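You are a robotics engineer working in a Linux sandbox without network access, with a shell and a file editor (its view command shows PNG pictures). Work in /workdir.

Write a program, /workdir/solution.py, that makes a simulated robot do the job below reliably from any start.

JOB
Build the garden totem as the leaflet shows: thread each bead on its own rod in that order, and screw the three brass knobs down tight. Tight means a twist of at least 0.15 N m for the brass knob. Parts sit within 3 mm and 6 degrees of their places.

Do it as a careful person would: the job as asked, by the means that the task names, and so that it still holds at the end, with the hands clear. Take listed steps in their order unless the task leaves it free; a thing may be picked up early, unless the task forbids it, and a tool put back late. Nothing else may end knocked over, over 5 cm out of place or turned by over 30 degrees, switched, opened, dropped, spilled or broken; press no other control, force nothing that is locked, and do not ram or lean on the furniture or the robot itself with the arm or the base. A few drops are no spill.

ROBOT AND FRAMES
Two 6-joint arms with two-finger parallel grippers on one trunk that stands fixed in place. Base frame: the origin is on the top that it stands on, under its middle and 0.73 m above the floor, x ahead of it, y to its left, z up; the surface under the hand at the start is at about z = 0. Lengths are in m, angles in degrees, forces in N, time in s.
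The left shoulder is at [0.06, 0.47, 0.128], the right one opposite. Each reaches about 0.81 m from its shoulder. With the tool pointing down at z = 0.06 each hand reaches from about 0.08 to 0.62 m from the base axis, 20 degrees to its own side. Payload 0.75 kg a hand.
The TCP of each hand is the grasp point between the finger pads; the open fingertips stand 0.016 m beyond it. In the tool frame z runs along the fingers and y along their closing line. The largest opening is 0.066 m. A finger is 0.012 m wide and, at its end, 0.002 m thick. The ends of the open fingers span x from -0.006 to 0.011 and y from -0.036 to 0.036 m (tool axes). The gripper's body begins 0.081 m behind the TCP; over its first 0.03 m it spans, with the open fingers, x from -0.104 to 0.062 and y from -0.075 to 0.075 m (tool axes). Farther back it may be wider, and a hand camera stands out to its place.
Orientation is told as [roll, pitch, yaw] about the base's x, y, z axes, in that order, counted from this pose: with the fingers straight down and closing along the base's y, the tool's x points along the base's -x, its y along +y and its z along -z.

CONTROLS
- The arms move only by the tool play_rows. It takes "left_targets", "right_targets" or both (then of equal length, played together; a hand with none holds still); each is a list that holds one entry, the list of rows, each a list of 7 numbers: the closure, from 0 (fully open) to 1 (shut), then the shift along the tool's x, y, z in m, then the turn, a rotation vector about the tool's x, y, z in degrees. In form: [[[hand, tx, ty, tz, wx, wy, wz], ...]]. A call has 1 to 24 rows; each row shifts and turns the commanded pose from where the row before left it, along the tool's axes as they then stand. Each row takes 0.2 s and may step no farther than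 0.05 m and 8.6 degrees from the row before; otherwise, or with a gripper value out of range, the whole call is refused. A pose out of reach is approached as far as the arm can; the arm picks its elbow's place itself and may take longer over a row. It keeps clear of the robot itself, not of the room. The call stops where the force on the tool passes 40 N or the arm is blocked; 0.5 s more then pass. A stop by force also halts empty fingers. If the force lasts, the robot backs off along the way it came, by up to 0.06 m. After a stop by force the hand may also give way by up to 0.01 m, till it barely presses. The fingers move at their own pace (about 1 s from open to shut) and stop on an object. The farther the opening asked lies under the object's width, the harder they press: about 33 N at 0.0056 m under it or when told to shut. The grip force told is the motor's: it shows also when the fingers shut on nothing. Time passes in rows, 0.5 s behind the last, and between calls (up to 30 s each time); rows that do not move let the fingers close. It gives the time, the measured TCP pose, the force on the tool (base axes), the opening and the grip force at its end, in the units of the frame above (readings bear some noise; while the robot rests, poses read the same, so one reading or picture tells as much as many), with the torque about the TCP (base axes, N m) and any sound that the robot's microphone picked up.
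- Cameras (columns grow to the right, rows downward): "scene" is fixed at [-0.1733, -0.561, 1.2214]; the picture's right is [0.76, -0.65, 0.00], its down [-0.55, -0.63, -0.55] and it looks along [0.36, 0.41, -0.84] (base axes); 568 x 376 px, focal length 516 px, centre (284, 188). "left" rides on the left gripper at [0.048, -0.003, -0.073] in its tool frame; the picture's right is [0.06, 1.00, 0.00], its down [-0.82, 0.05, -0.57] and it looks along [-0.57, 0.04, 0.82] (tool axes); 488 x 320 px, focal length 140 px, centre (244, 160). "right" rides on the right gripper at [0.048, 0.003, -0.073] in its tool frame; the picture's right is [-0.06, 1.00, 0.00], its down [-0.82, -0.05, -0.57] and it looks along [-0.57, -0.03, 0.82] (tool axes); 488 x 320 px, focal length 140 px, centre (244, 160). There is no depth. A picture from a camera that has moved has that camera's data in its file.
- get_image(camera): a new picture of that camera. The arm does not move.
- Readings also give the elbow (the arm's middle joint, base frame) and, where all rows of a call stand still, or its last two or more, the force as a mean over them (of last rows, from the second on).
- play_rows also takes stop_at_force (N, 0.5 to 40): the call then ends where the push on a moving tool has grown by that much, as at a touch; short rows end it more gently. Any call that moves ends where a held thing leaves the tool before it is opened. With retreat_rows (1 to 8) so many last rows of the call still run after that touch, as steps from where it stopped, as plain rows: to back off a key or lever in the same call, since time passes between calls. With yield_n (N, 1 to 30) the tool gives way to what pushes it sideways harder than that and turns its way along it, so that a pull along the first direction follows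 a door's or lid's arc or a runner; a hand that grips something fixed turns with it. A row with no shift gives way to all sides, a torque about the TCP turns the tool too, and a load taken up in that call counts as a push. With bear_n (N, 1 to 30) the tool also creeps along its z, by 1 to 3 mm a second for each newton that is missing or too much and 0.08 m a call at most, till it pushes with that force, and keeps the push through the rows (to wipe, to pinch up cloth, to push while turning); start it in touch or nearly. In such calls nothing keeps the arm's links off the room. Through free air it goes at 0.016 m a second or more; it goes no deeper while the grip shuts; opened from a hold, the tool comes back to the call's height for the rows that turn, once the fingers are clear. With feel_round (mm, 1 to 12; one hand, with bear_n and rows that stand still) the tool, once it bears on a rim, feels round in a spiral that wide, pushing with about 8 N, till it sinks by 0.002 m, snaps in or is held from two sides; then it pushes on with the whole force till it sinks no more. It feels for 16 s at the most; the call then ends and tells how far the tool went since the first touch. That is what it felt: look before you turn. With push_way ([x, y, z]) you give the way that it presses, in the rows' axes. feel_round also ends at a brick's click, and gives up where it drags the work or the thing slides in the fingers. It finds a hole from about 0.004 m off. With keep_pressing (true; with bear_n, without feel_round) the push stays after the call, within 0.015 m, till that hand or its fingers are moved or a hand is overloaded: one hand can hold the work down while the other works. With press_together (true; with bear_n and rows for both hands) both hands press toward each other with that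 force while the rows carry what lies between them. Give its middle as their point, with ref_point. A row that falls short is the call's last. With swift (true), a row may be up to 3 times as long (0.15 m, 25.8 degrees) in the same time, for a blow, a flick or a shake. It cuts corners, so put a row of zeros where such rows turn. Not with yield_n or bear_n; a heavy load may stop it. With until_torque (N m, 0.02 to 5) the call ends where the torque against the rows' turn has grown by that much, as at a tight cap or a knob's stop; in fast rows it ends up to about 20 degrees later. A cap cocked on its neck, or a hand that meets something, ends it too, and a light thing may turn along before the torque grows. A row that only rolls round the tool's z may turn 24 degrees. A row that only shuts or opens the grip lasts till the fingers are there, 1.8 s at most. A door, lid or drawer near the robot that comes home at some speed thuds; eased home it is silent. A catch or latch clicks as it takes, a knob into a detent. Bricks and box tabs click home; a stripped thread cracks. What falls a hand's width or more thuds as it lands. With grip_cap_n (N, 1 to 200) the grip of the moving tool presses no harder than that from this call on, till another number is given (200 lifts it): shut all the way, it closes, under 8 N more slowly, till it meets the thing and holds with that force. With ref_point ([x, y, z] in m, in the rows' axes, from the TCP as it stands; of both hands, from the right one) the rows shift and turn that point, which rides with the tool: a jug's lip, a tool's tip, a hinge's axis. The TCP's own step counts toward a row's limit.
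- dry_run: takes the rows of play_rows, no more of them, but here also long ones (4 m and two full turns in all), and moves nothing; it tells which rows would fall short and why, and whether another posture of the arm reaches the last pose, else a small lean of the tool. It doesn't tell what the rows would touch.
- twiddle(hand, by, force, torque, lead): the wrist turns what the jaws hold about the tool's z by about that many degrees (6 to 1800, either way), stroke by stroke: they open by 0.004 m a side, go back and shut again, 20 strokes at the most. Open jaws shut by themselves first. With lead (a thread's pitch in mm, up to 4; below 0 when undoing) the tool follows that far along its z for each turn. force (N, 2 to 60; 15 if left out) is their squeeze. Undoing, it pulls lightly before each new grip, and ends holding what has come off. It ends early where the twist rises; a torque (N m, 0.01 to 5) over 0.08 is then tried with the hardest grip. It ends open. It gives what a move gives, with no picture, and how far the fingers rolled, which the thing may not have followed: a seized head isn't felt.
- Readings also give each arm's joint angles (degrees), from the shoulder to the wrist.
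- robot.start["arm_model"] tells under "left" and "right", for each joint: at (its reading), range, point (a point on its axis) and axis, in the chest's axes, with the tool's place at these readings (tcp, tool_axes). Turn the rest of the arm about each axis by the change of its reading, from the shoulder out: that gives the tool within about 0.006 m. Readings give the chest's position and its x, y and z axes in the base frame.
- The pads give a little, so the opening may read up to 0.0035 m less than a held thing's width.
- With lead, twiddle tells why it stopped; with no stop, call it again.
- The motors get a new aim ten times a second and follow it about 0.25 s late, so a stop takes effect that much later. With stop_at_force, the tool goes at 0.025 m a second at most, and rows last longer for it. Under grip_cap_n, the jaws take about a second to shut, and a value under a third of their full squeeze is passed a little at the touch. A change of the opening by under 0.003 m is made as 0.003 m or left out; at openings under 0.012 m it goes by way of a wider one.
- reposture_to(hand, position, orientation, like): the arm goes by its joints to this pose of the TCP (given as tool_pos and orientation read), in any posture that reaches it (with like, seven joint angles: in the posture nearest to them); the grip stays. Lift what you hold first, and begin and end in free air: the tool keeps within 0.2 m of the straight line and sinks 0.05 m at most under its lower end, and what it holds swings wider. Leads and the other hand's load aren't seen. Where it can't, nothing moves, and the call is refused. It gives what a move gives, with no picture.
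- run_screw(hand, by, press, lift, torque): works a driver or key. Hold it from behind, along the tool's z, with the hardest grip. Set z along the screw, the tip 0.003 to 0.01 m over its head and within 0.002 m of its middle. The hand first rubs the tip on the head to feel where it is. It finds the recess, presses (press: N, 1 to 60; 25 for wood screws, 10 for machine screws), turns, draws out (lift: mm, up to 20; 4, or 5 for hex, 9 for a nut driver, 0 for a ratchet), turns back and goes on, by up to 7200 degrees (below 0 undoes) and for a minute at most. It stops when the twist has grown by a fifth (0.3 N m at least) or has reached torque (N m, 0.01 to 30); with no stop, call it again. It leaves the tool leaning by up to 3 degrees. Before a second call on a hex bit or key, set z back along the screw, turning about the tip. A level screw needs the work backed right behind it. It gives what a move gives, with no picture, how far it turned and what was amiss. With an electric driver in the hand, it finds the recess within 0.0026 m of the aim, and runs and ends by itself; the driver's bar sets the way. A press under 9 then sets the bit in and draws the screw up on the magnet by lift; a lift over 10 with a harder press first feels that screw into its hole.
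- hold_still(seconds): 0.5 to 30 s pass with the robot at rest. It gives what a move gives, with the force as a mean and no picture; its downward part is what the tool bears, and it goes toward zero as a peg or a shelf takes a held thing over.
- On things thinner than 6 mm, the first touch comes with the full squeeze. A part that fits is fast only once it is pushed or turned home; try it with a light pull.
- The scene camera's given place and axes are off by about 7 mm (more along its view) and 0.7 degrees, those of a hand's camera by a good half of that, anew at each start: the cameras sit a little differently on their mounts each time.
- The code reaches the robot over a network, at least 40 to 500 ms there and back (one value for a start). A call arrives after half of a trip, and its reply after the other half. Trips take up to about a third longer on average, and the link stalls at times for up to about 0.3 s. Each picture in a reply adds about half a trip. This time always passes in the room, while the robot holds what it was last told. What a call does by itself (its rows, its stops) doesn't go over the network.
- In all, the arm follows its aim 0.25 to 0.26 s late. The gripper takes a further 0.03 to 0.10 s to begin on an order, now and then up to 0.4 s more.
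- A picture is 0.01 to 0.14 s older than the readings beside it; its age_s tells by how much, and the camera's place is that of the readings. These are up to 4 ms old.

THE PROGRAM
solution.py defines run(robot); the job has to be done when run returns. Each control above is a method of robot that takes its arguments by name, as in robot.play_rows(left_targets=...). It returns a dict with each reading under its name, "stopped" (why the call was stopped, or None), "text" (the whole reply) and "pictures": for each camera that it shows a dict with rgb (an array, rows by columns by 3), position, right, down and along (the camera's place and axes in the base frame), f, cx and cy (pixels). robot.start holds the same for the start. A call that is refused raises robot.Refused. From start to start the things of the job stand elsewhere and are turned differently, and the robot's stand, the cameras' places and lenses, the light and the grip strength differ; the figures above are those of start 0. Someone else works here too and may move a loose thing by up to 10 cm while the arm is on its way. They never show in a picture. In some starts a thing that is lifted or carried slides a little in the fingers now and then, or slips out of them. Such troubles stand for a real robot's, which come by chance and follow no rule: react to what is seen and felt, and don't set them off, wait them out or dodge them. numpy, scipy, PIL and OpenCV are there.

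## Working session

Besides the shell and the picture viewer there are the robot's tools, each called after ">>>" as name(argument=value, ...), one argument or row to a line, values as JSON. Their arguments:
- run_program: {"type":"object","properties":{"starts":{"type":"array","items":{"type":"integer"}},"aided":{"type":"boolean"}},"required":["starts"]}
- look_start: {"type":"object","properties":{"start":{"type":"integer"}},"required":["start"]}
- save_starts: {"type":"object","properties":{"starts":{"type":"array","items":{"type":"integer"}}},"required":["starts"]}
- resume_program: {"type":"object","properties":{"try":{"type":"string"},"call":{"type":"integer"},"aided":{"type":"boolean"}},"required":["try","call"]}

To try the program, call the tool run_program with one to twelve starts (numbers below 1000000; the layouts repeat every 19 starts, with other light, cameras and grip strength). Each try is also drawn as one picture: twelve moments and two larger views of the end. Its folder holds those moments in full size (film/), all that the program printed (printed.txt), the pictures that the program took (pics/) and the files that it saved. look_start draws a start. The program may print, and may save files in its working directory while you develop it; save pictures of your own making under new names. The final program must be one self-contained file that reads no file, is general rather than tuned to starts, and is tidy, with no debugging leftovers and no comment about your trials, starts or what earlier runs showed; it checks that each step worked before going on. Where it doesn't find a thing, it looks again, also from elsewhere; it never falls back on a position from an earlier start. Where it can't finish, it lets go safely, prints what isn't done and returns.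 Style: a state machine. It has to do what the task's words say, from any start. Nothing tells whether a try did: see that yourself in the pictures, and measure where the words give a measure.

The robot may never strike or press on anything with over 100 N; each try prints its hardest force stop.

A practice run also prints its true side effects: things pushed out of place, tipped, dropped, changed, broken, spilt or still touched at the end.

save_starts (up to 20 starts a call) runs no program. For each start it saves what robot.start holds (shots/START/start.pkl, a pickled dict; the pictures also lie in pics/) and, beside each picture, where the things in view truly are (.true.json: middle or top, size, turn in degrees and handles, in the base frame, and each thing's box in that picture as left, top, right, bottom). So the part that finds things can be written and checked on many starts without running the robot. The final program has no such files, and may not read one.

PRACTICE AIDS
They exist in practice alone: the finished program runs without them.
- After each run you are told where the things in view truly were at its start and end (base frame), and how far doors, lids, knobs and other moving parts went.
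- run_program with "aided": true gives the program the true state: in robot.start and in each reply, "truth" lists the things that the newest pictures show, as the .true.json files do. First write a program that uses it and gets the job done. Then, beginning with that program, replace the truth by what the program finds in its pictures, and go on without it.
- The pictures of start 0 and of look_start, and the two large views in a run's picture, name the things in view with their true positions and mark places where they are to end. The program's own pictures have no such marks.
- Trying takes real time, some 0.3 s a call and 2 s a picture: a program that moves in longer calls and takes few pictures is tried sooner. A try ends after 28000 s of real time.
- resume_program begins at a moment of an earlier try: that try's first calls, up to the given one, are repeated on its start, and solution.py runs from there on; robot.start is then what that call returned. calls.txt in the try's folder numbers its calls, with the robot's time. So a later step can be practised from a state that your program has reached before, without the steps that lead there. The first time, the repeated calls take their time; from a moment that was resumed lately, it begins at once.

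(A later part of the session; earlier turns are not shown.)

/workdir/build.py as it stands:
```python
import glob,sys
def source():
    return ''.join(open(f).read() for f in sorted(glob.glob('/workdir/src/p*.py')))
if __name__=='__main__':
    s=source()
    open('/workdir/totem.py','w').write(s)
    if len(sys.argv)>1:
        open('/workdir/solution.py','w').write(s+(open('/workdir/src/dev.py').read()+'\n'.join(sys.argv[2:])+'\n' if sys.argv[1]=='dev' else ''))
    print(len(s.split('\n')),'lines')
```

```bash
cd /workdir && cat src/p5_plan.py
```

```text
# ---------------------------------------------------------------------------------------------
# Planning poses and ways
# ---------------------------------------------------------------------------------------------

JOINT_RANGE = np.array([[-75.3, -95, 20, -120, 20, -165], [75.3, 66, 144, 120, 123.5, 165]]) * DEG
WRIST_RANGE = 260 * DEG                       # of the wrist's bend and roll together
AZIMUTHS = np.arange(24)[:, None] * 15 * DEG
HOVER = 0.004                                 # a part's height over a rod before it goes on
BACK_OFF = 0.06                               # how far from a grasp the hand stops to look

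# Poses of the left hand, which the right hand mirrors: x, y, z, and azimuth and lean in degrees.
PARKED = (0.26, 0.45, 0.26, 0, 0)
TOUR = ((0.22, 0.30, 0.23, 0, 0), (0.39, 0.30, 0.23, 0, 0), (0.40, 0.12, 0.26, 0, 8),
        (0.26, 0.10, 0.26, 0, 0), (0.24, 0.14, 0.26, 35, 25), (0.28, 0.22, 0.23, 70, 35),
        (0.38, 0.18, 0.25, 105, 25), (0.40, 0.04, 0.26, 50, 20), (0.32, 0.30, 0.16, 60, 10),
        (0.22, 0.33, 0.14, -50, 10))

# Boxes round the hand, in millimetres along the tool's axes: from x, |y|, z, to x, |y|, z, and the
# room that each has to keep. For the fingers, y counts from the pad.
FINGER_BOXES = np.array([[-4, 0, 10, 10, 4, 16, 1], [-8, 0, 0, 13, 8, 10, 2],
                         [-14, 0, -16, 16, 15, 0, 4], [-25, 0, -45, 21, 30, -16, 5],
                         [-30, 0, -80, 22, 38, -45, 5]]) / 1000
BODY_BOXES = np.array([[-37, 0, -105, 37, 40, -80, 6], [-37, 40, -105, 37, 78, -75, 7],
                       [37, 0, -115, 68, 25, -62, 7], [-122, 0, -145, 40, 35, -92, 8],
                       [-45, 0, -245, 45, 45, -145, 10]]) / 1000


def station(side, x, y, z, azimuth, lean):
    sign = SIDES[side]
    return inverse(side, np.array([x, sign * y, z]), hand_pose(-sign * azimuth * DEG, lean * DEG))


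def hand_boxes(gap, load=None):
    boxes = np.r_[FINGER_BOXES + np.array([0, 1, 0, 0, 1, 0, 0]) * gap / 2, BODY_BOXES]
    if load is None:
        return boxes
    low, high = (load.position + sign * load.shape.extent(sign * load.axis) for sign in (-1, 1))
    return np.r_[boxes, [[low[0], 0, low[2], *high, 0.002]]]


def box_corners(boxes):
    picks = np.array(list(product((0, 3), (1, 4), (2, 5))))
    return np.concatenate([boxes[:, picks], boxes[:, picks] * [1, -1, 1]], 1)


def backwards(axes):
    """The direction from which the hand comes to a grasp: between its own axis and the vertical."""
    return unit(UP - axes[..., 2])


def upright(load):
    """Hand axes that stand a held part upright, one for each azimuth."""
    return turn(2, AZIMUTHS[:, 0]) @ swing(TOOL_DOWN @ load.axis, UP) @ TOOL_DOWN


@dataclass
class Plan:
    """A pose for one hand, with a part that it holds or is to hold at a point in the room."""
    cost: float
    side: str = None
    axes: np.ndarray = None
    point: np.ndarray = None
    load: Part = None
    gap: float = None         # the opening for which there is room
    on_rod: bool = False

    def __bool__(self):
        return bool(np.isfinite(self.cost))

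    def joints(self, point):
        return inverse(self.side, point - self.axes @ self.load.position, self.axes, LEAST_BEND)

    @property
    def way_out(self):
        return BACK_OFF * backwards(self.axes)


def cheapest(plans):
    return min(plans, key=lambda plan: plan.cost, default=Plan(np.inf))


class Planner:
    """Chooses poses and ways that the arms reach and that keep clear of all in the scene.

    In a tight place, slack gives up that much of the room that is otherwise kept.
    """

    def __init__(self, scene, arms, slack=0.0):
        self.scene, self.arms, self.base, self.slack = scene, arms, scene.base, slack
        self.tips = np.array([self.base.tip(rod) for rod in RODS])
        balls = [(*point, ROD_RADIUS) for rod in RODS
                 for point in np.linspace(self.base.top(rod), self.tips[rod] - ROD_RADIUS * UP, 14)]
        for part in scene.loose + self.base.parts:
            ring = max(part.shape.radius - part.shape.half, 0.003)
            balls += [(*point, part.shape.half)
                      for point in part.world(circle(ring, 0, int(ring / 0.0016) + 2))]
        self.balls = np.array(balls)

    def opening(self, part, spare):
        return min(WIDEST, 2 * part.shape.radius + max(spare - 2 * self.slack, 0.008))

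    def headroom(self, points):
        """How far points are from the table and the slabs, the leaflet and the robot's stands."""
        x, y, z = np.moveaxis(points, -1, 0)
        up, across, off = np.moveaxis(self.scene.leaflet.local(points), -1, 0)
        sheet = np.maximum.reduce([off, abs(across) - SHEET_SIZE[1] / 2, up - SHEET_SIZE[0]])
        beside = abs(y - self.scene.board.position[1]) - BOARD_SIZE[1] / 2
        shoulder = np.hypot(x - SHOULDERS["left"][0], abs(y) - SHOULDERS["left"][1])
        return np.minimum.reduce([
            z, self.scene.board.distance(points), self.base.distance(points), sheet - 0.004,
            np.maximum(0.13 - beside, z - 0.06), np.hypot(x, y) - 0.06,
            np.maximum(shoulder - 0.07, z - 0.2)])

    def tip_room(self, positions, axes, gap):
        corners = box_corners(hand_boxes(gap)[:1])[0]
        return self.headroom(positions[..., None, :] + corners @ np.swapaxes(axes, -1, -2)).min(-1)

    def room(self, side, joints, gap, load=None):
        """For each pose, the spare room round each piece of the hand and round the forearm."""
        positions, axes = forward(side, joints)
        boxes = hand_boxes(gap, load)
        corners = positions[:, None] + box_corners(boxes).reshape(-1, 3) @ np.swapaxes(axes, 1, 2)
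        fixed = self.headroom(corners).reshape(len(joints), len(boxes), 16).min(2)

        local = (self.balls[:, :3] - positions[:, None]) @ axes
        local[..., 1] = abs(local[..., 1])
        pose, ball = np.nonzero((abs(local - [-0.03, 0, -0.09]) < [0.125, 0.11, 0.16]).all(2))
        near = local[pose, ball, None]
        outside = np.maximum(np.maximum(boxes[:, :3] - near, near - boxes[:, 3:6]), 0)
        loose = np.full(fixed.shape, 0.06)
        np.minimum.at(loose, pose, np.linalg.norm(outside, axis=2) - self.balls[ball, 3:])

        wrists = positions - HAND * axes[..., 2]
        along = (turn(2, joints[:, 0]) @ turn(1, joints[:, 1] + joints[:, 2]))[..., 2]
        apart = np.linspace(wrists, wrists - FOREARM * along, 11)[:, :, None] - self.tips
        apart[..., 2] = np.maximum(apart[..., 2], 0)
        rods = np.linalg.norm(apart, axis=3).min((0, 2)) - 0.055
        return np.c_[fixed - boxes[:, 6], loose - boxes[:, 6], rods] + self.slack

    def strain(self, side, joints):
        """A cost that grows towards the ends of the joints' ranges and is infinite beyond them."""
        q, elbow = joints - self.arms[side].calibration.joints.value, joints[..., 2]
        inside = ((q > JOINT_RANGE[0]) & (q < JOINT_RANGE[1])).all(-1)
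        inside &= (q[..., 4] + abs(q[..., 5]) < WRIST_RANGE) & (elbow > JOINT_RANGE[0, 2])
        cost = 0.5 * np.exp((JOINT_RANGE[0, 2] - elbow) / (10 * DEG))
        return np.where(inside, cost + 0.03 * q[..., 5] ** 2 + 0.1 * q[..., 3] ** 2, np.inf)

    def assess(self, side, positions, axes, way_out, gap, cost, load=None, most=120):
        """Add the costs of poses, and of the way out of them, to what they cost so far."""
        stops = [inverse(side, positions + share * way_out, axes) for share in (0, 0.5, 1)]
        cost = cost + np.maximum(self.strain(side, stops[0]), self.strain(side, stops[2]))
        order = np.argsort(cost)[:np.isfinite(cost).sum()]
        for first in range(0, len(order), most):
            batch = order[first:first + most]
            if cost[batch[0]] > cost[order[:first]].min(initial=np.inf) + 1:
                cost[order[first:]] = np.inf
                break
            for joints in stops if np.any(way_out) else stops[:1]:
                room = self.room(side, joints[batch], gap, load)
                crowding = 0.15 * np.exp(-np.maximum(room, 0) / 0.004).sum(1)
                cost[batch] += np.where(room.min(1, initial=1) < 0, np.inf, crowding)
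                batch = batch[np.isfinite(cost[batch])]
        return cost

    def route(self, arm, goal):
        """The corners of a short and clear way to these joint angles."""
        side, legs = arm.side, {}

        def lifts(joints):
            position, axes = forward(side, joints)
            low, high = (position + UP * max(level - position[2], 0.02) for level in (0.13, 0.25))
            inward = high + 0.2 * (SHOULDERS[side] - position) * [1, 1, 0] + 0.02 * UP
            return list(inverse(side, np.array([low, high, inward]), axes, 15 * DEG))

        def leg(a, b):
            if (a, b) not in legs:
                steps = step_count(side, nodes[a], nodes[b], 0.015, 7 * DEG)
                path = np.linspace(nodes[a], nodes[b], int(steps) + 2)
                room = self.room(side, path, arm.gap, arm.load).min(1)
                cost = 0.15 + 0.02 * steps + np.exp(-room / 0.004)[1:-1].sum()
                legs[a, b] = cost if room.min() > min(ends.min(), 0) - 0.002 else np.inf
            return legs[a, b]

        nodes = [arm.joints, *lifts(arm.joints), goal, *lifts(goal), station(side, *PARKED)]
        ends = self.room(side, np.array([arm.joints, goal]), arm.gap, arm.load)
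        usable = np.isfinite(self.strain(side, np.array(nodes)))
        ways = ([], [1], [2], [1, 2], [3], [1, 3])
        best, best_cost = None, np.inf
        for hub, out, back in product(([], [8]), ways, ways):
            vias = out + hub + [via + 4 for via in back[::-1]]
            cost = 0 if usable[vias].all() else np.inf
            for a, b in zip([0] + vias, vias + [4]):
                cost += leg(a, b) if cost + 0.15 + len(hub) < best_cost else np.inf
            if cost < best_cost:
                best, best_cost = vias + [4], cost
        if best is None:
            raise Interrupted("there is no clear way")
        return [nodes[k] for k in best]

    def viewpoint(self, arm, points, near, taken=(), steep=1.0):
        """Joint angles for a close picture of the first point that shows the others as well.

        The camera keeps away from the views already taken, and the pose keeps to the joint angles
        near; steep says how much it is to look from above.
        """
        poses = hand_pose(AZIMUTHS, np.array([-12, 0, 15, 30]) * DEG).reshape(-1, 3, 3)
        spots = np.array(list(product((-70, -35, 0, 35), (-50, 0, 50), (40, 65, 110)))) / 1000
        positions = points[0] - (spots @ np.swapaxes(poses, 1, 2)).reshape(-1, 3)
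        axes, view = np.repeat(poses, len(spots), 0), arm.last_view()
        seen = view.sees(view.from_tool((points - positions[:, None]) @ axes), view.bare, 0)
        sight = positions + axes @ arm.calibration.camera_position - points[0]
        cost = (4 * (1 - seen.mean(1)) + np.linalg.norm(sight, axis=1) / 0.07
                + steep * angle_between(sight, UP)
                + 0.6 * np.linalg.norm(inverse(arm.side, positions, axes) - near, axis=1))
        for other in taken:
            cost += 3 * np.exp(-angle_between(sight, other.position - points[0]) / 0.5)
        cost[~seen[:, 0] | (positions[:, 2] < 0.06)] = np.inf
        cost = self.assess(arm.side, positions, axes, 0.0, arm.gap + 0.01, cost, arm.load)
        if not np.isfinite(cost.min()):
            raise Interrupted("there is no place to look from")
        return inverse(arm.side, positions[cost.argmin()], axes[cost.argmin()])

    def screwing_strain(self, side, tip, margin=0.0):
        """The strain of holding a knob upright over a rod's tip, or a margin beside it."""
        points = tip + circle(margin, HOVER + 0.02, 8)
        return self.strain(side, inverse(side, points, hand_pose(-SIDES[side], 0))).max()

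    def reaches(self, base, margin):
        """Whether each rod of a base has an arm that can screw there, with a margin to spare."""
        return all(any(np.isfinite(self.screwing_strain(side, base.tip(rod), margin))
                       for side in SIDES) for rod in RODS)

    def screwing_side(self, rod):
        side = min(SIDES, key=lambda side: self.screwing_strain(side, self.tips[rod]))
        return side if np.isfinite(self.screwing_strain(side, self.tips[rod])) else None

    def mounting(self, side, load, rod):
        """The best pose in which to let a held part go on its rod."""
        slant, half, top = angle_between(load.axis, -UP), load.shape.half, self.base.top(rod)
        if load.kind == KNOB:
            true = slant < 6 * DEG and abs(load.position[0]) < 0.003
            falls, allowed = np.array([THREAD]), true and side == self.screwing_side(rod)
        else:
            highest = max(np.linalg.norm(self.tips[rod] - top) - 0.02, 0.003)
            falls = np.minimum([0.003, 0.018, 0.03, 0.04, 0.05, 0.057, 0.064], highest)
            allowed = slant < 38 * DEG
        if not allowed:
            return Plan(np.inf)
        axes = np.tile(self.base.level @ upright(load), (len(falls), 1, 1))
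        falls = np.repeat(falls, len(AZIMUTHS))
        points = top + np.outer(falls + half, self.base.axes[:, 2])
        positions, gap = points - axes @ load.position, self.opening(load, 0.009)
        detour = np.linalg.norm(inverse(side, positions, axes) - self.arms[side].joints, axis=1)
        cost = self.assess(side, positions, axes, self.tips[rod] + (HOVER + half) * UP - points, gap,
                           (falls / 0.06) ** 2 + (slant / (25 * DEG)) ** 2 + 0.15 * detour)
        return Plan(cost.min(), side, axes[cost.argmin()], points[cost.argmin()], load, gap, True)

    def spots(self, shape, side, rod):
        """Free places on the board in this arm's reach, and how badly each suits the rod's arm."""
        board, balls = self.scene.board, self.balls
        points = grid(np.arange(0.14, 0.52, 0.02), np.arange(-0.4, 0.41, 0.02), board.position[2])
        points = points.reshape(-1, 3)
        free = (np.linalg.norm(points[:, None, :2] - balls[:, :2], axis=2) - balls[:, 3]).min(1)
        free = np.minimum(free, -self.base.inside(points) - 0.02) - shape.radius
        reach, next_reach = (np.linalg.norm((points - SHOULDERS[arm])[:, :2], axis=1)
                             for arm in (side, self.screwing_side(rod) or side))
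        cost = (2 * np.exp(-free / 0.02) + 9 * ramp(next_reach, 0.52, 0.62)
                + ramp(reach, 0.45, 0.7) + ramp(-reach, -0.32, -0.2))
        cost[(np.minimum(free, board.inside(points) - shape.radius) < 0.012) | (reach > 0.68)] = np.inf
        best = np.argsort(cost)[:60:2]
        return points[best], cost[best]

    def relay(self, side, load, rod):
        """The best pose in which to stand a held part on the board, for a new grasp."""
        spots, spot_costs = self.spots(load.shape, side, rod)
        standing, gap = upright(load), self.opening(load, 0.01)
        slant = angle_between(load.axis, -UP)
        tilts = np.unique(np.minimum(np.array([0, 10, 20, 30, 75, 90, 100, 180]) * DEG, slant))
        eases = np.outer(tilts, unit(np.cross(standing[..., 2], -UP))).reshape(-1, 3)
        axes = Rotation.from_rotvec(eases).as_matrix() @ np.tile(standing, (len(tilts), 1, 1))
        axes = axes[axes[:, 2, 2] < -np.cos(55 * DEG)]
        tops = axes @ load.axis
        tilts = angle_between(tops, UP)
        towards = unit((SHOULDERS[side] - spots) * [1, 1, 0]) @ unit(tops * [1, 1, 0]).T
        lying = 4.5 - towards + 5 * (abs(tilts - 85 * DEG) > 20 * DEG)
        cost = spot_costs[:, None] + np.where(tilts < 40 * DEG, tilts / (15 * DEG), lying)
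        points = (spots[:, None] + np.outer(load.shape.extent(-tops[:, 2]), UP)).reshape(-1, 3)
        axes = np.tile(axes, (len(spots), 1, 1))
        clear = self.tip_room(points - axes @ load.position, axes, gap)
        points[:, 2] += np.maximum(0.0025 - clear, 0.0005)
        cost = self.assess(side, points - axes @ load.position, axes, BACK_OFF * backwards(axes),
                           gap, cost.ravel() + 3)
        return Plan(cost.min(), side, axes[cost.argmin()], points[cost.argmin()], load, gap)

    def delivery(self, side, load, rod):
        return self.mounting(side, load, rod) or self.relay(side, load, rod)

    def grasps(self, side, part):
        """One hand's best grasp for each way in which the part may come to lie in it."""
        top = part.axis * (-1 if part.shape.symmetric and part.axis[2] < 0 else 1)
        poses = hand_pose(AZIMUTHS, np.arange(-140, 141, 7) * DEG).reshape(-1, 3, 3)
        axes = turn(2, np.arctan2(top[1], top[0])) @ turn(1, angle_between(top, UP)) @ poses
        axes = np.r_[axes, poses] if part.tilt > 8 * DEG else axes
        axes = axes[axes[:, 2, 2] < -np.cos(52 * DEG)]
        tops = top @ axes
        tops *= np.where(part.shape.symmetric & (tops[:, 2:] > 0), -1, 1)

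        offsets = np.outer(np.linspace(0.004, 0.0135, 11), UP)
        offsets = offsets[5:] if part.kind == KNOB else offsets + [0.003, 0, 0]
        gap, places = self.opening(part, 0.018), part.position - offsets @ np.swapaxes(axes, 1, 2)
        clear = np.minimum(*(self.tip_room(places, axes[:, None], width)
                             for width in (gap, 2 * part.shape.radius)))
        clear = clear + self.slack > min(part.shape.half / 4, 0.003)
        offsets = offsets[clear.argmax(1)]
        cost = (np.where(clear.any(1), 0, np.inf) + 0.7 * ramp(offsets[:, 2], 0.009, 0.0135)
                + 6 * abs(tops[:, 1]) + abs(axes[:, 2, 1]) + 0.8 * angle_between(tops, -UP)
                + 0.3 * (1 + axes[:, 2, 2]))
        positions = part.position - (axes @ offsets[..., None])[..., 0]
        cost = self.assess(side, positions, axes, BACK_OFF * backwards(axes), gap, cost, most=400)
        best = {}
        for k in np.argsort(cost)[:np.isfinite(cost).sum()]:
            best.setdefault(tuple((tops[k] * 9).round()), k)
        return [Plan(cost[k], side, axes[k], part.position, Part(part.kind, offsets[k], tops[k]), gap)
                for k in best.values()]

    def grasp(self, part, rod, shunned=()):
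        """The grasp that gets a part best to its rod; it differs from shunned ones if it can."""
        plans = [plan for side in SIDES for plan in self.grasps(side, part)]
        for plan, other in product(plans, shunned):
            plan.cost += 2 * np.exp(-np.linalg.norm(plan.axes - other.axes) / 0.4
                                    - np.linalg.norm(plan.point - other.point) / 0.03)
        best = Plan(np.inf)
        for plan in sorted(plans, key=lambda plan: plan.cost)[:18]:
            if plan.cost < best.cost:
                plan.cost += self.delivery(plan.side, plan.load, rod).cost
                best = cheapest([best, plan])
        return best

    def pull(self):
        """A grip on a rod, and the least pull on it that brings all rods within upright reach."""
        base, load = self.base, Part(KNOB, [0.003, 0, 0.005])
        loose = self.balls[base.inside(self.balls[:, :3]) < 0]
        axes = hand_pose(AZIMUTHS, np.array([25, 35, 43, 50]) * DEG).reshape(-1, 3, 3)
        for length, rod, azimuth in product(np.arange(0.01, 0.13, 0.01), (0, 2), AZIMUTHS[:, 0]):
            pull = length * turn(2, azimuth)[:, 0]
            moved, point = base.dragged(rod, pull), base.top(rod) + 0.022 * UP
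            sliding = np.r_[base.far_feet(rod), moved.far_feet(rod)]
            if (self.scene.board.inside(sliding).min() < 0.004 or point[2] > self.tips[rod, 2] - 0.015
                    or (moved.inside(loose[:, :3]) > -loose[:, 3] - 0.004).any()
                    or not self.reaches(moved, 0.014)):
                continue
            positions, plans = point - axes @ load.position, []
            for side in SIDES:
                cost = self.assess(side, positions, axes, BACK_OFF * backwards(axes), 0.024,
                                   self.strain(side, inverse(side, positions + 1.2 * pull + 0.03 * UP, axes)))
                plans.append(Plan(cost.min(), side, axes[cost.argmin()], point, load, 0.024))
            if cheapest(plans):
                return cheapest(plans), rod, pull
        raise Interrupted("the base cannot be pulled within reach")
```

```bash
cd /workdir && python build.py dev
```

```text
1989 lines
```

```bash
cd /workdir && cat src/p2_vision.py
```

```text
# ---------------------------------------------------------------------------------------------
# Pictures, and fitting known solids to the edges in them
# ---------------------------------------------------------------------------------------------

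def ramp(value, low, high):
    return np.clip((value - low) / (high - low), 0, 1)


# How well a colour suits a material, from its log redness, yellowness and lightness against wood.
MATERIALS = {
    "green": lambda r, y, light: ramp(-r, 0.12, 0.3) * ramp(0.6 * y - r, 0.1, 0.3),
    "blue": lambda r, y, light: ramp(-y, 0.28, 0.5),
    "brown": lambda r, y, light: ramp(r - 0.5 * y, 0.05, 0.15) * ramp(r, 0, 0.1),
    "yellow": lambda r, y, light: ramp(y, 0.15, 0.4),
    "brass": lambda r, y, light: ramp(y, 0.12, 0.35),
    "white": lambda r, y, light: (ramp(-r - y, 0.08, 0.2) * ramp(light, -0.7, -0.3)
                                  * ramp(-np.hypot(r, y), -0.42, -0.3)),
    "wood": lambda r, y, light: ramp(r + y, -0.17, -0.07) * ramp(-np.hypot(r, y), -0.22, -0.12),
    "slate": lambda r, y, light: (ramp(-r - y, 0.1, 0.25) * ramp(-light, -0.1, 0.15)
                                  * ramp(-np.hypot(r, y), -0.5, -0.38)),
    "dark": lambda r, y, light: ramp(-light, 0.2, 1.1),
    "shade": lambda r, y, light: -2 * light,
}

# Two edges of a finger that meet its tip, as the hand camera sees them; y counts from the pad.
FINGER_EDGES = np.array([[0.0150, 0.0139, -0.015], [0.0084, 0.0007, 0.016],
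                         [-0.0016, 0.0006, 0.016], [-0.0141, 0.0035, -0.025]])
FINGER_ROOT = np.array([[0.019, 0.025, -0.036], [0.019, 0.09, -0.04], [0.02, 0.09, -0.07],
                        [-0.028, 0.005, -0.07]])


class Unknown:
    """Six numbers that a fit may change; each is held to zero by its spread."""

    def __init__(self, spread):
        self.loosen(spread)

    def loosen(self, spread):
        self.spread, self.value = np.array(spread, float), np.zeros(6)

    def shift(self, step):
        self.value = self.value + step


class Calibration:
    """How one arm's joints and its camera differ from what the readings say."""

    def __init__(self, side, picture, position, axes):
        self.side = side
        self.camera_position = (picture["position"] - position) @ axes
        self.camera_axes = axes.T @ picture_axes(picture)
        self.joints = Unknown(np.array([0.9, 0.6, 0.7, 2.3, 1.5, 2.3]) * DEG)
        self.mount = Unknown([0.004] * 3 + [0.4 * DEG] * 3)
        self.wood = np.log([150.0, 129.0, 104.0])


def picture_axes(picture):
    return np.stack([picture["right"], picture["down"], picture["along"]], 1)


class View:
    """A hand camera's picture, placed by the arm's calibration."""

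    def __init__(self, calibration, picture, gap, load=None):
        self.calibration, self.gap, self.load = calibration, gap, load
        self.rgb = picture["rgb"].astype(np.float32)
        self.size = np.array(self.rgb.shape[1::-1])
        self.focal, self.centre = picture["f"], np.array([picture["cx"], picture["cy"]]) - 0.5
        axes = picture_axes(picture) @ calibration.camera_axes.T
        position = picture["position"] - axes @ calibration.camera_position
        self.reading = inverse(calibration.side, position, axes)
        self.play = Unknown([0.03 * DEG] * 6)
        self.place()

    def place(self):
        calibration, mount = self.calibration, self.calibration.mount.value
        self.joints = self.reading + calibration.joints.value + self.play.value
        self.tool_position, self.tool_axes = forward(calibration.side, self.joints)
        self.position = self.tool_position + self.tool_axes @ (calibration.camera_position
                                                               + mount[:3])
        self.axes = self.tool_axes @ rotation(mount[3:]) @ calibration.camera_axes
        self.bare = self.cover()

    def project(self, points):
        local = (points - self.position) @ self.axes
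        depth = local[..., 2]
        return self.centre + self.focal * local[..., :2] / np.maximum(depth, 1e-3)[..., None], depth

    def rays(self, pixels):
        flat = (pixels - self.centre) / self.focal
        return flat @ self.axes[:, :2].T + self.axes[:, 2]

    def on_level(self, pixels, height):
        rays = self.rays(pixels)
        return self.position + rays * (height - self.position[2]) / np.minimum(rays[..., 2:], -0.05)

    def sample(self, pixels):
        return cv2.remap(self.rgb, pixels.astype(np.float32), None, cv2.INTER_LINEAR,
                         borderMode=cv2.BORDER_REPLICATE)

    def tint(self, colours):
        red, green, blue = np.moveaxis(np.log(colours + 4) - self.calibration.wood, -1, 0)
        return red - green, green - blue, (red + green + blue) / 3

    def from_tool(self, points):
        return self.tool_position + points @ self.tool_axes.T

    def finger(self, points, sign):
        return self.from_tool((points + [0, self.gap / 2, 0]) * [1, sign, 1])

    def cover(self, bodies=(), fingers=True):
        """For each pixel, the height of the highest solid in it: what is lower is hidden there."""
        solids = [(contour.level, contour.points) for body in bodies
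                  for contour in body.contours(self) if contour.solid]
        if fingers:
            solids += [(np.inf, self.finger(np.r_[FINGER_EDGES, FINGER_ROOT], sign))
                       for sign in (1, -1)]
        if fingers and self.load:
            solids.append((np.inf, self.from_tool(self.load.world(self.load.shape.points))))
        cover = np.full(self.rgb.shape[:2], -1, np.float32)
        for level, points in sorted(solids, key=lambda solid: solid[0]):
            pixels, depth = self.project(points)
            if np.sum(depth > 0.01) >= 3:
                hull = cv2.convexHull(pixels[depth > 0.01].round().astype(np.int32))
                cv2.fillConvexPoly(cover, hull, float(level))
                cv2.polylines(cover, [hull], True, float(level), 7 if level == np.inf else 3)
        cover[:2] = cover[-16:] = cover[:, :2] = cover[:, -2:] = np.inf
        return cover

    def behind(self, bodies):
        """A copy of this view in which these bodies hide what is lower than they are."""
        view = copy(self)
        view.bare = self.cover(bodies)
        return view

    def sees(self, points, cover, level):
        pixels, depth = self.project(points)
        cells = np.clip(pixels.round(), 0, self.size - 1).astype(int)
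        return (depth > 0.02) & (cover[cells[..., 1], cells[..., 0]] <= level + 0.004)


@dataclass
class Contour:
    """An edge to look for: the outline of some points, with the materials on its two sides."""
    points: np.ndarray
    level: float
    inside: str = None
    outside: str = None
    trust: float = 0.0        # what an edge counts for that has other colours beside it
    solid: bool = False
    closed: bool = True


class Body(Unknown):
    """A rigid thing; a fit shifts and turns it along the axes of its frame."""
    held, frame = False, np.eye(3)

    def __init__(self, position, axes=np.eye(3), spread=np.zeros(6)):
        super().__init__(spread)
        self.position, self.axes = np.array(position, float), axes

    def shift(self, step):
        super().shift(step)
        self.position = self.position + self.frame @ step[:3]
        self.axes = rotation(self.frame @ step[3:]) @ self.axes

    def world(self, points):
        return self.position + points @ self.axes.T

    def local(self, points):
        return (points - self.position) @ self.axes


class Part(Body):
    """A bead or a knob."""

    def __init__(self, kind, position, axis=UP, spread=np.zeros(6)):
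        super().__init__(position, swing(UP, axis), spread)
        self.kind, self.colour, self.shape = kind, kind.split()[0], shape_of(kind)

    @property
    def axis(self):
        return self.axes[:, 2]

    @property
    def tilt(self):
        return np.arccos(np.clip(abs(self.axis[2]) if self.shape.symmetric else self.axis[2], -1, 1))

    def contours(self, view):
        level, shape = 1.0 if self.held else self.position[2], self.shape
        trust = 0.35 if self.colour == "white" or "barrel" in self.kind or self.held else 0.0
        found = [Contour(self.world(shape.points), level, self.colour, None, trust, solid=True)]
        eye = self.local(view.position)
        end = [1, np.sign(eye[2]) if shape.symmetric else 1]
        radius, height = shape.face * end
        facing = np.sign(height) * unit(eye - height * UP)[2]
        if shape.symmetric and facing > (0.15 if self.held else 0.35):
            found.append(Contour(self.world(circle(radius, height)), level, None, self.colour, trust))
        elif facing > 0.1 and np.hypot(*eye[:2]) > 2 * radius:
            near_half = circle(radius, height)[9:24] @ turn(2, np.arctan2(-eye[1], -eye[0])).T
            found.append(Contour(self.world(near_half), level, trust=0.5, closed=False))
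        if facing > (0.5 if shape.symmetric else 0.2):
            found.append(Contour(self.world(circle(*shape.hole * end)), level,
                                 "dark" if shape.symmetric else "shade"))
        return found


def box_points(size):
    """Points along the edges of a box's top and bottom, with the origin in the middle of its top."""
    run = np.linspace(-0.5, 0.5, 12)
    ring = [(u, v) for w in run for u, v in ((w, 0.5), (w, -0.5), (0.5, w), (-0.5, w))]
    return np.array([(u, v, drop) for u, v in ring for drop in (0, -1)]) * size


class Slab(Body):
    """A flat box of the size SIZE, placed by the middle of its top."""
    SIZE = None

    def inside(self, points):
        """How far inside its edge these points lie, seen from above."""
        x, y, _ = np.moveaxis(abs(self.local(points)), -1, 0)
        return np.minimum(self.SIZE[0] / 2 - x, self.SIZE[1] / 2 - y)

    def distance(self, points):
        return np.maximum(-self.inside(points), points[..., 2] - self.position[2])

    def ground(self, points):
        return np.where(self.inside(points) > 0, self.position[2], 0.0)


class Board(Slab):
    SIZE, POINTS = BOARD_SIZE, box_points(BOARD_SIZE)

    def contours(self, view):
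        return [Contour(self.world(self.POINTS), 0.0, "wood")]


class Leaflet(Body):
    """The sheet on its stand: x runs up it from the middle of its foot, z points off its face."""
    PANEL = box_points([0.072, 0.174, 0]) + [0.042, -0.106, 0]
    SHEET = box_points(SHEET_SIZE) + [SHEET_SIZE[0] / 2, 0, 0]

    def contours(self, view):
        return [Contour(self.world(self.PANEL), 0.0, "dark"),
                Contour(self.world(self.SHEET), 0.0, trust=0.3)]


class Base(Slab):
    """The totem's base with its rods; stacks holds the kinds that each rod bears."""
    SIZE, POINTS = BASE_SIZE, box_points(BASE_SIZE)

    def __init__(self, position, axes, stacks):
        super().__init__(position, axes, [0.05, 0.05, 0.001, 0.4 * DEG, 0.4 * DEG, 0.1])
        self.stacks = [list(stack) for stack in stacks]

    def on_rod(self, rod, height):
        return self.world(np.array([0, ROD_PLACES[rod], height]))

    def tip(self, rod):
        return self.on_rod(rod, stack_height(LEAFLET[rod]) + THREAD)

    def top(self, rod):
        return self.on_rod(rod, stack_height(self.stacks[rod]))

    def threaded(self, rod):
        """The parts on a rod, each where it sits when it is home."""
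        stack = self.stacks[rod]
        return [Part(kind, self.on_rod(rod, stack_height(stack[:k]) + shape_of(kind).half))
                for k, kind in enumerate(stack)]

    @property
    def parts(self):
        return [part for rod in RODS for part in self.threaded(rod)]

    def levelled(self):
        """A copy that stands level on the board."""
        return Base(np.r_[self.position[:2], BOARD_SIZE[2] + BASE_SIZE[2]],
                    self.level.T @ self.axes, self.stacks)

    @property
    def level(self):
        """The small rotation that takes the vertical to the rods' direction."""
        return swing(UP, self.axes[:, 2])

    def far_feet(self, rod):
        return self.world(np.array([[0.035, -0.1, 0], [-0.035, -0.1, 0]]) * np.sign(ROD_PLACES[rod]))

    def dragged(self, rod, pull):
        """The base as it stands after an end rod was carried along; it follows like a trailer."""
        moved = self.levelled()
        for step in [pull / 5] * 5:
            hitch = moved.on_rod(rod, 0)
            lever = hitch - moved.far_feet(rod).mean(0)
            moved.axes = turn(2, np.cross(lever, step)[2] / (lever @ lever)) @ moved.axes
            moved.position = moved.position + hitch + step - moved.on_rod(rod, 0)
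        return moved

    def contours(self, view):
        top = Contour(self.world(self.POINTS[::2]), self.position[2], "slate", "wood", solid=True)
        rods = [Rod(self, rod) for rod in RODS if KNOB not in self.stacks[rod]]
        return [top] + [contour for body in rods + self.parts for contour in body.contours(view)]


class Rod(Body):
    """The bare end of a rod, placed by its tip."""

    def __init__(self, base, rod, spread=np.zeros(6)):
        super().__init__(base.tip(rod), base.axes, spread)
        self.length = np.linalg.norm(base.tip(rod) - base.top(rod))

    def contours(self, view):
        ends = np.r_[circle(ROD_RADIUS, 0, 12), circle(ROD_RADIUS, -self.length, 12)]
        return [Contour(self.world(ends), self.position[2], trust=0.5, solid=True)]


class Fingers(Body):
    """The open fingers: they ride with the camera, so they show how it is mounted."""
    held = True

    def contours(self, view):
        return [Contour(view.finger(FINGER_EDGES, sign)[::-sign], 0.0, "dark", closed=False)
                for sign in (1, -1)]


@dataclass
class Edges:
    """What was found along a contour, point by point."""
    points: np.ndarray
    normals: np.ndarray     # in the picture, outwards
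    offsets: np.ndarray     # how many pixels farther out the edge lies
    clarity: np.ndarray     # from 0 to 1
    lengths: np.ndarray     # how much of the contour each point stands for


def trace(view, contour, cover, reach):
    """Search across a contour for its edge, by up to reach pixels; None if it is out of sight."""
    pixels, depth = view.project(contour.points)
    order = np.flatnonzero(depth > 0.02)
    if len(order) < 3:
        return None
    if contour.closed:
        hull = cv2.convexHull(pixels[order].astype(np.float32), returnPoints=False)[:, 0]
        order = order[np.r_[hull, hull[0]]]
    steps = np.diff(pixels[order], axis=0)
    arc = np.r_[0, np.cumsum(np.hypot(*steps.T) + 1e-9)]
    spacing = np.clip(arc[-1] / 40, 1.2, 5)
    marks = np.arange(0.5, arc[-1], spacing)
    edge = np.searchsorted(arc, marks) - 1
    share = ((marks - arc[edge]) / np.diff(arc)[edge])[:, None]
    points = contour.points[order[edge]] * (1 - share) + contour.points[order[edge + 1]] * share
    seen = view.sees(points, cover, contour.level)
    if seen.sum() < 5:
        return None
    points, normals = points[seen], unit(steps[edge[seen], ::-1] * [1, -1])
    pixels, depth = view.project(points)

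    offsets = np.arange(-2 * reach - 4, 2 * reach + 5) / 2
    colours = view.sample(pixels[:, None] + offsets[:, None] * normals[:, None])
    inner, outer = colours[:, 2:-6] + colours[:, 3:-5], colours[:, 5:-3] + colours[:, 6:-2]
    contrast = np.linalg.norm(outer - inner, axis=2) / ((outer + inner).mean(2) + 120)
    gate, tint = np.full(contrast.shape, contour.trust), view.tint(colours)
    for material, sign in ((contour.inside, 1), (contour.outside, -1)):
        if material:
            suits = MATERIALS[material](*tint)
            suits = (suits[:, :-2] + suits[:, 1:-1] + suits[:, 2:]) / 3
            gate = np.clip(sign * (suits[:, :-6] - suits[:, 6:]), gate, 1)
    offsets, rows = offsets[4:-4], np.arange(len(points))
    merit = np.sqrt(contrast) * gate * np.exp(-0.5 * (offsets / reach) ** 2)
    best = np.clip(merit.argmax(1), 1, len(offsets) - 2)
    for _ in range(2):
        best = np.clip(best - 1 + np.argmax([contrast[rows, best + k] for k in (-1, 0, 1)], 0),
                       1, len(offsets) - 2)
    before, peak, after = (contrast[rows, best + k] for k in (-1, 0, 1))
    bend = np.minimum(before - 2 * peak + after, -1e-6)
    found = offsets[best] + np.clip((before - after) / (4 * bend), -0.5, 0.5)
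    clarity = gate[rows, best] * ramp(peak, 0.01, 0.08)
    return Edges(points, normals, found, clarity, spacing * depth / view.focal)


def trace_body(view, body, cover, reach):
    traces = [trace(view, contour, cover, reach) for contour in body.contours(view)]
    columns = zip(*(vars(edges).values() for edges in traces if edges))
    return Edges(*map(np.concatenate, columns)) if any(traces) else None


def wrenches(view, edges):
    """How many pixels each point moves along its normal per shift and turn about the origin."""
    local = (edges.points - view.position) @ view.axes
    depth = local[:, 2:]
    slope = np.c_[edges.normals, -np.sum(edges.normals * local[:, :2] / depth, 1)]
    push = (slope * view.focal / depth) @ view.axes.T
    return np.c_[push, np.cross(edges.points, push)]


def twists(centre, axes):
    """Columns for shifts along these axes and turns about them, through the centre."""
    return np.block([[axes, np.cross(centre, axes.T).T], [np.zeros((3, 3)), axes]])


def adjust(bodies, views, reaches, others=(), calibrate=False):
    """Move the bodies, and with calibrate the cameras, till their contours lie on the edges."""
    held = any(body.held for body in bodies)
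    unknowns = [body for body in bodies if body.spread.any()]
    if calibrate:
        calibrations = list(dict.fromkeys(view.calibration for view in views))
        unknowns += [u for c in calibrations for u in (c.joints, c.mount)]
        unknowns += [view.play for view in views]
    slots = {unknown: np.arange(6) + 6 * k for k, unknown in enumerate(unknowns)}
    stiffness = np.concatenate([np.maximum(u.spread, 1e-6) ** -2.0 for u in unknowns])
    covers = [{False: view.cover(others) if others else view.bare,
               True: view.cover(fingers=False) if held else None} for view in views]
    for reach in reaches:
        terms = []
        for (view, cover), body in product(zip(views, covers), bodies):
            edges = trace_body(view, body, cover[body.held], reach)
            if not edges:
                continue
            motions = {body: twists(body.position, body.frame)} if body in slots else {}
            if calibrate:
                motions[view.calibration.mount] = -twists(view.position, view.tool_axes)
            if calibrate and not body.held:
                joints = -joint_twists(view.calibration.side, view.joints)
                motions[view.calibration.joints] = motions[view.play] = joints
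            terms.append((edges, np.concatenate([slots[unknown] for unknown in motions]),
                          wrenches(view, edges) @ np.hstack(list(motions.values()))))
        pull = -stiffness * np.concatenate([unknown.value for unknown in unknowns])
        step = np.zeros(len(pull))
        for scale in (reach, reach / 2, reach / 4):
            matrix, vector = np.diag(stiffness), pull.copy()
            for edges, columns, jacobian in terms:
                miss = (edges.offsets - jacobian @ step[columns]) / max(scale, 0.5)
                weighted = jacobian.T * (2 * edges.clarity / (1 + miss ** 2))
                matrix[np.ix_(columns, columns)] += weighted @ jacobian
                vector[columns] += weighted @ edges.offsets
            step = np.linalg.solve(matrix, vector)
        for unknown, slot in slots.items():
            unknown.shift(step[slot])
        for view in views if calibrate else ():
            view.place()


def evidence(body, views, others=()):
    """How much of a body's contours lies on clear edges, and how much is in sight, per view."""
    total = np.zeros(2)
    for view in views:
        cover = view.cover(others, fingers=not body.held) if others or body.held else view.bare
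        edges = trace_body(view, body, cover, 2)
        if edges:
            on_edge = edges.clarity * np.exp(-(edges.offsets / 1.1) ** 2)
            total += edges.lengths @ on_edge, edges.lengths.sum()
    return total / max(len(views), 1)


def merit(body, views):
    """The length of contour that speaks for a body, less a toll on all that should show."""
    confirmed, in_sight = evidence(body, views)
    return confirmed - 0.2 * in_sight


def agreement(body, views, others=()):
    """The share, from 0 to 1, of a body's visible contours that lies on clear edges."""
    confirmed, in_sight = evidence(body, views, others)
    return confirmed / max(in_sight, 1e-6)
```

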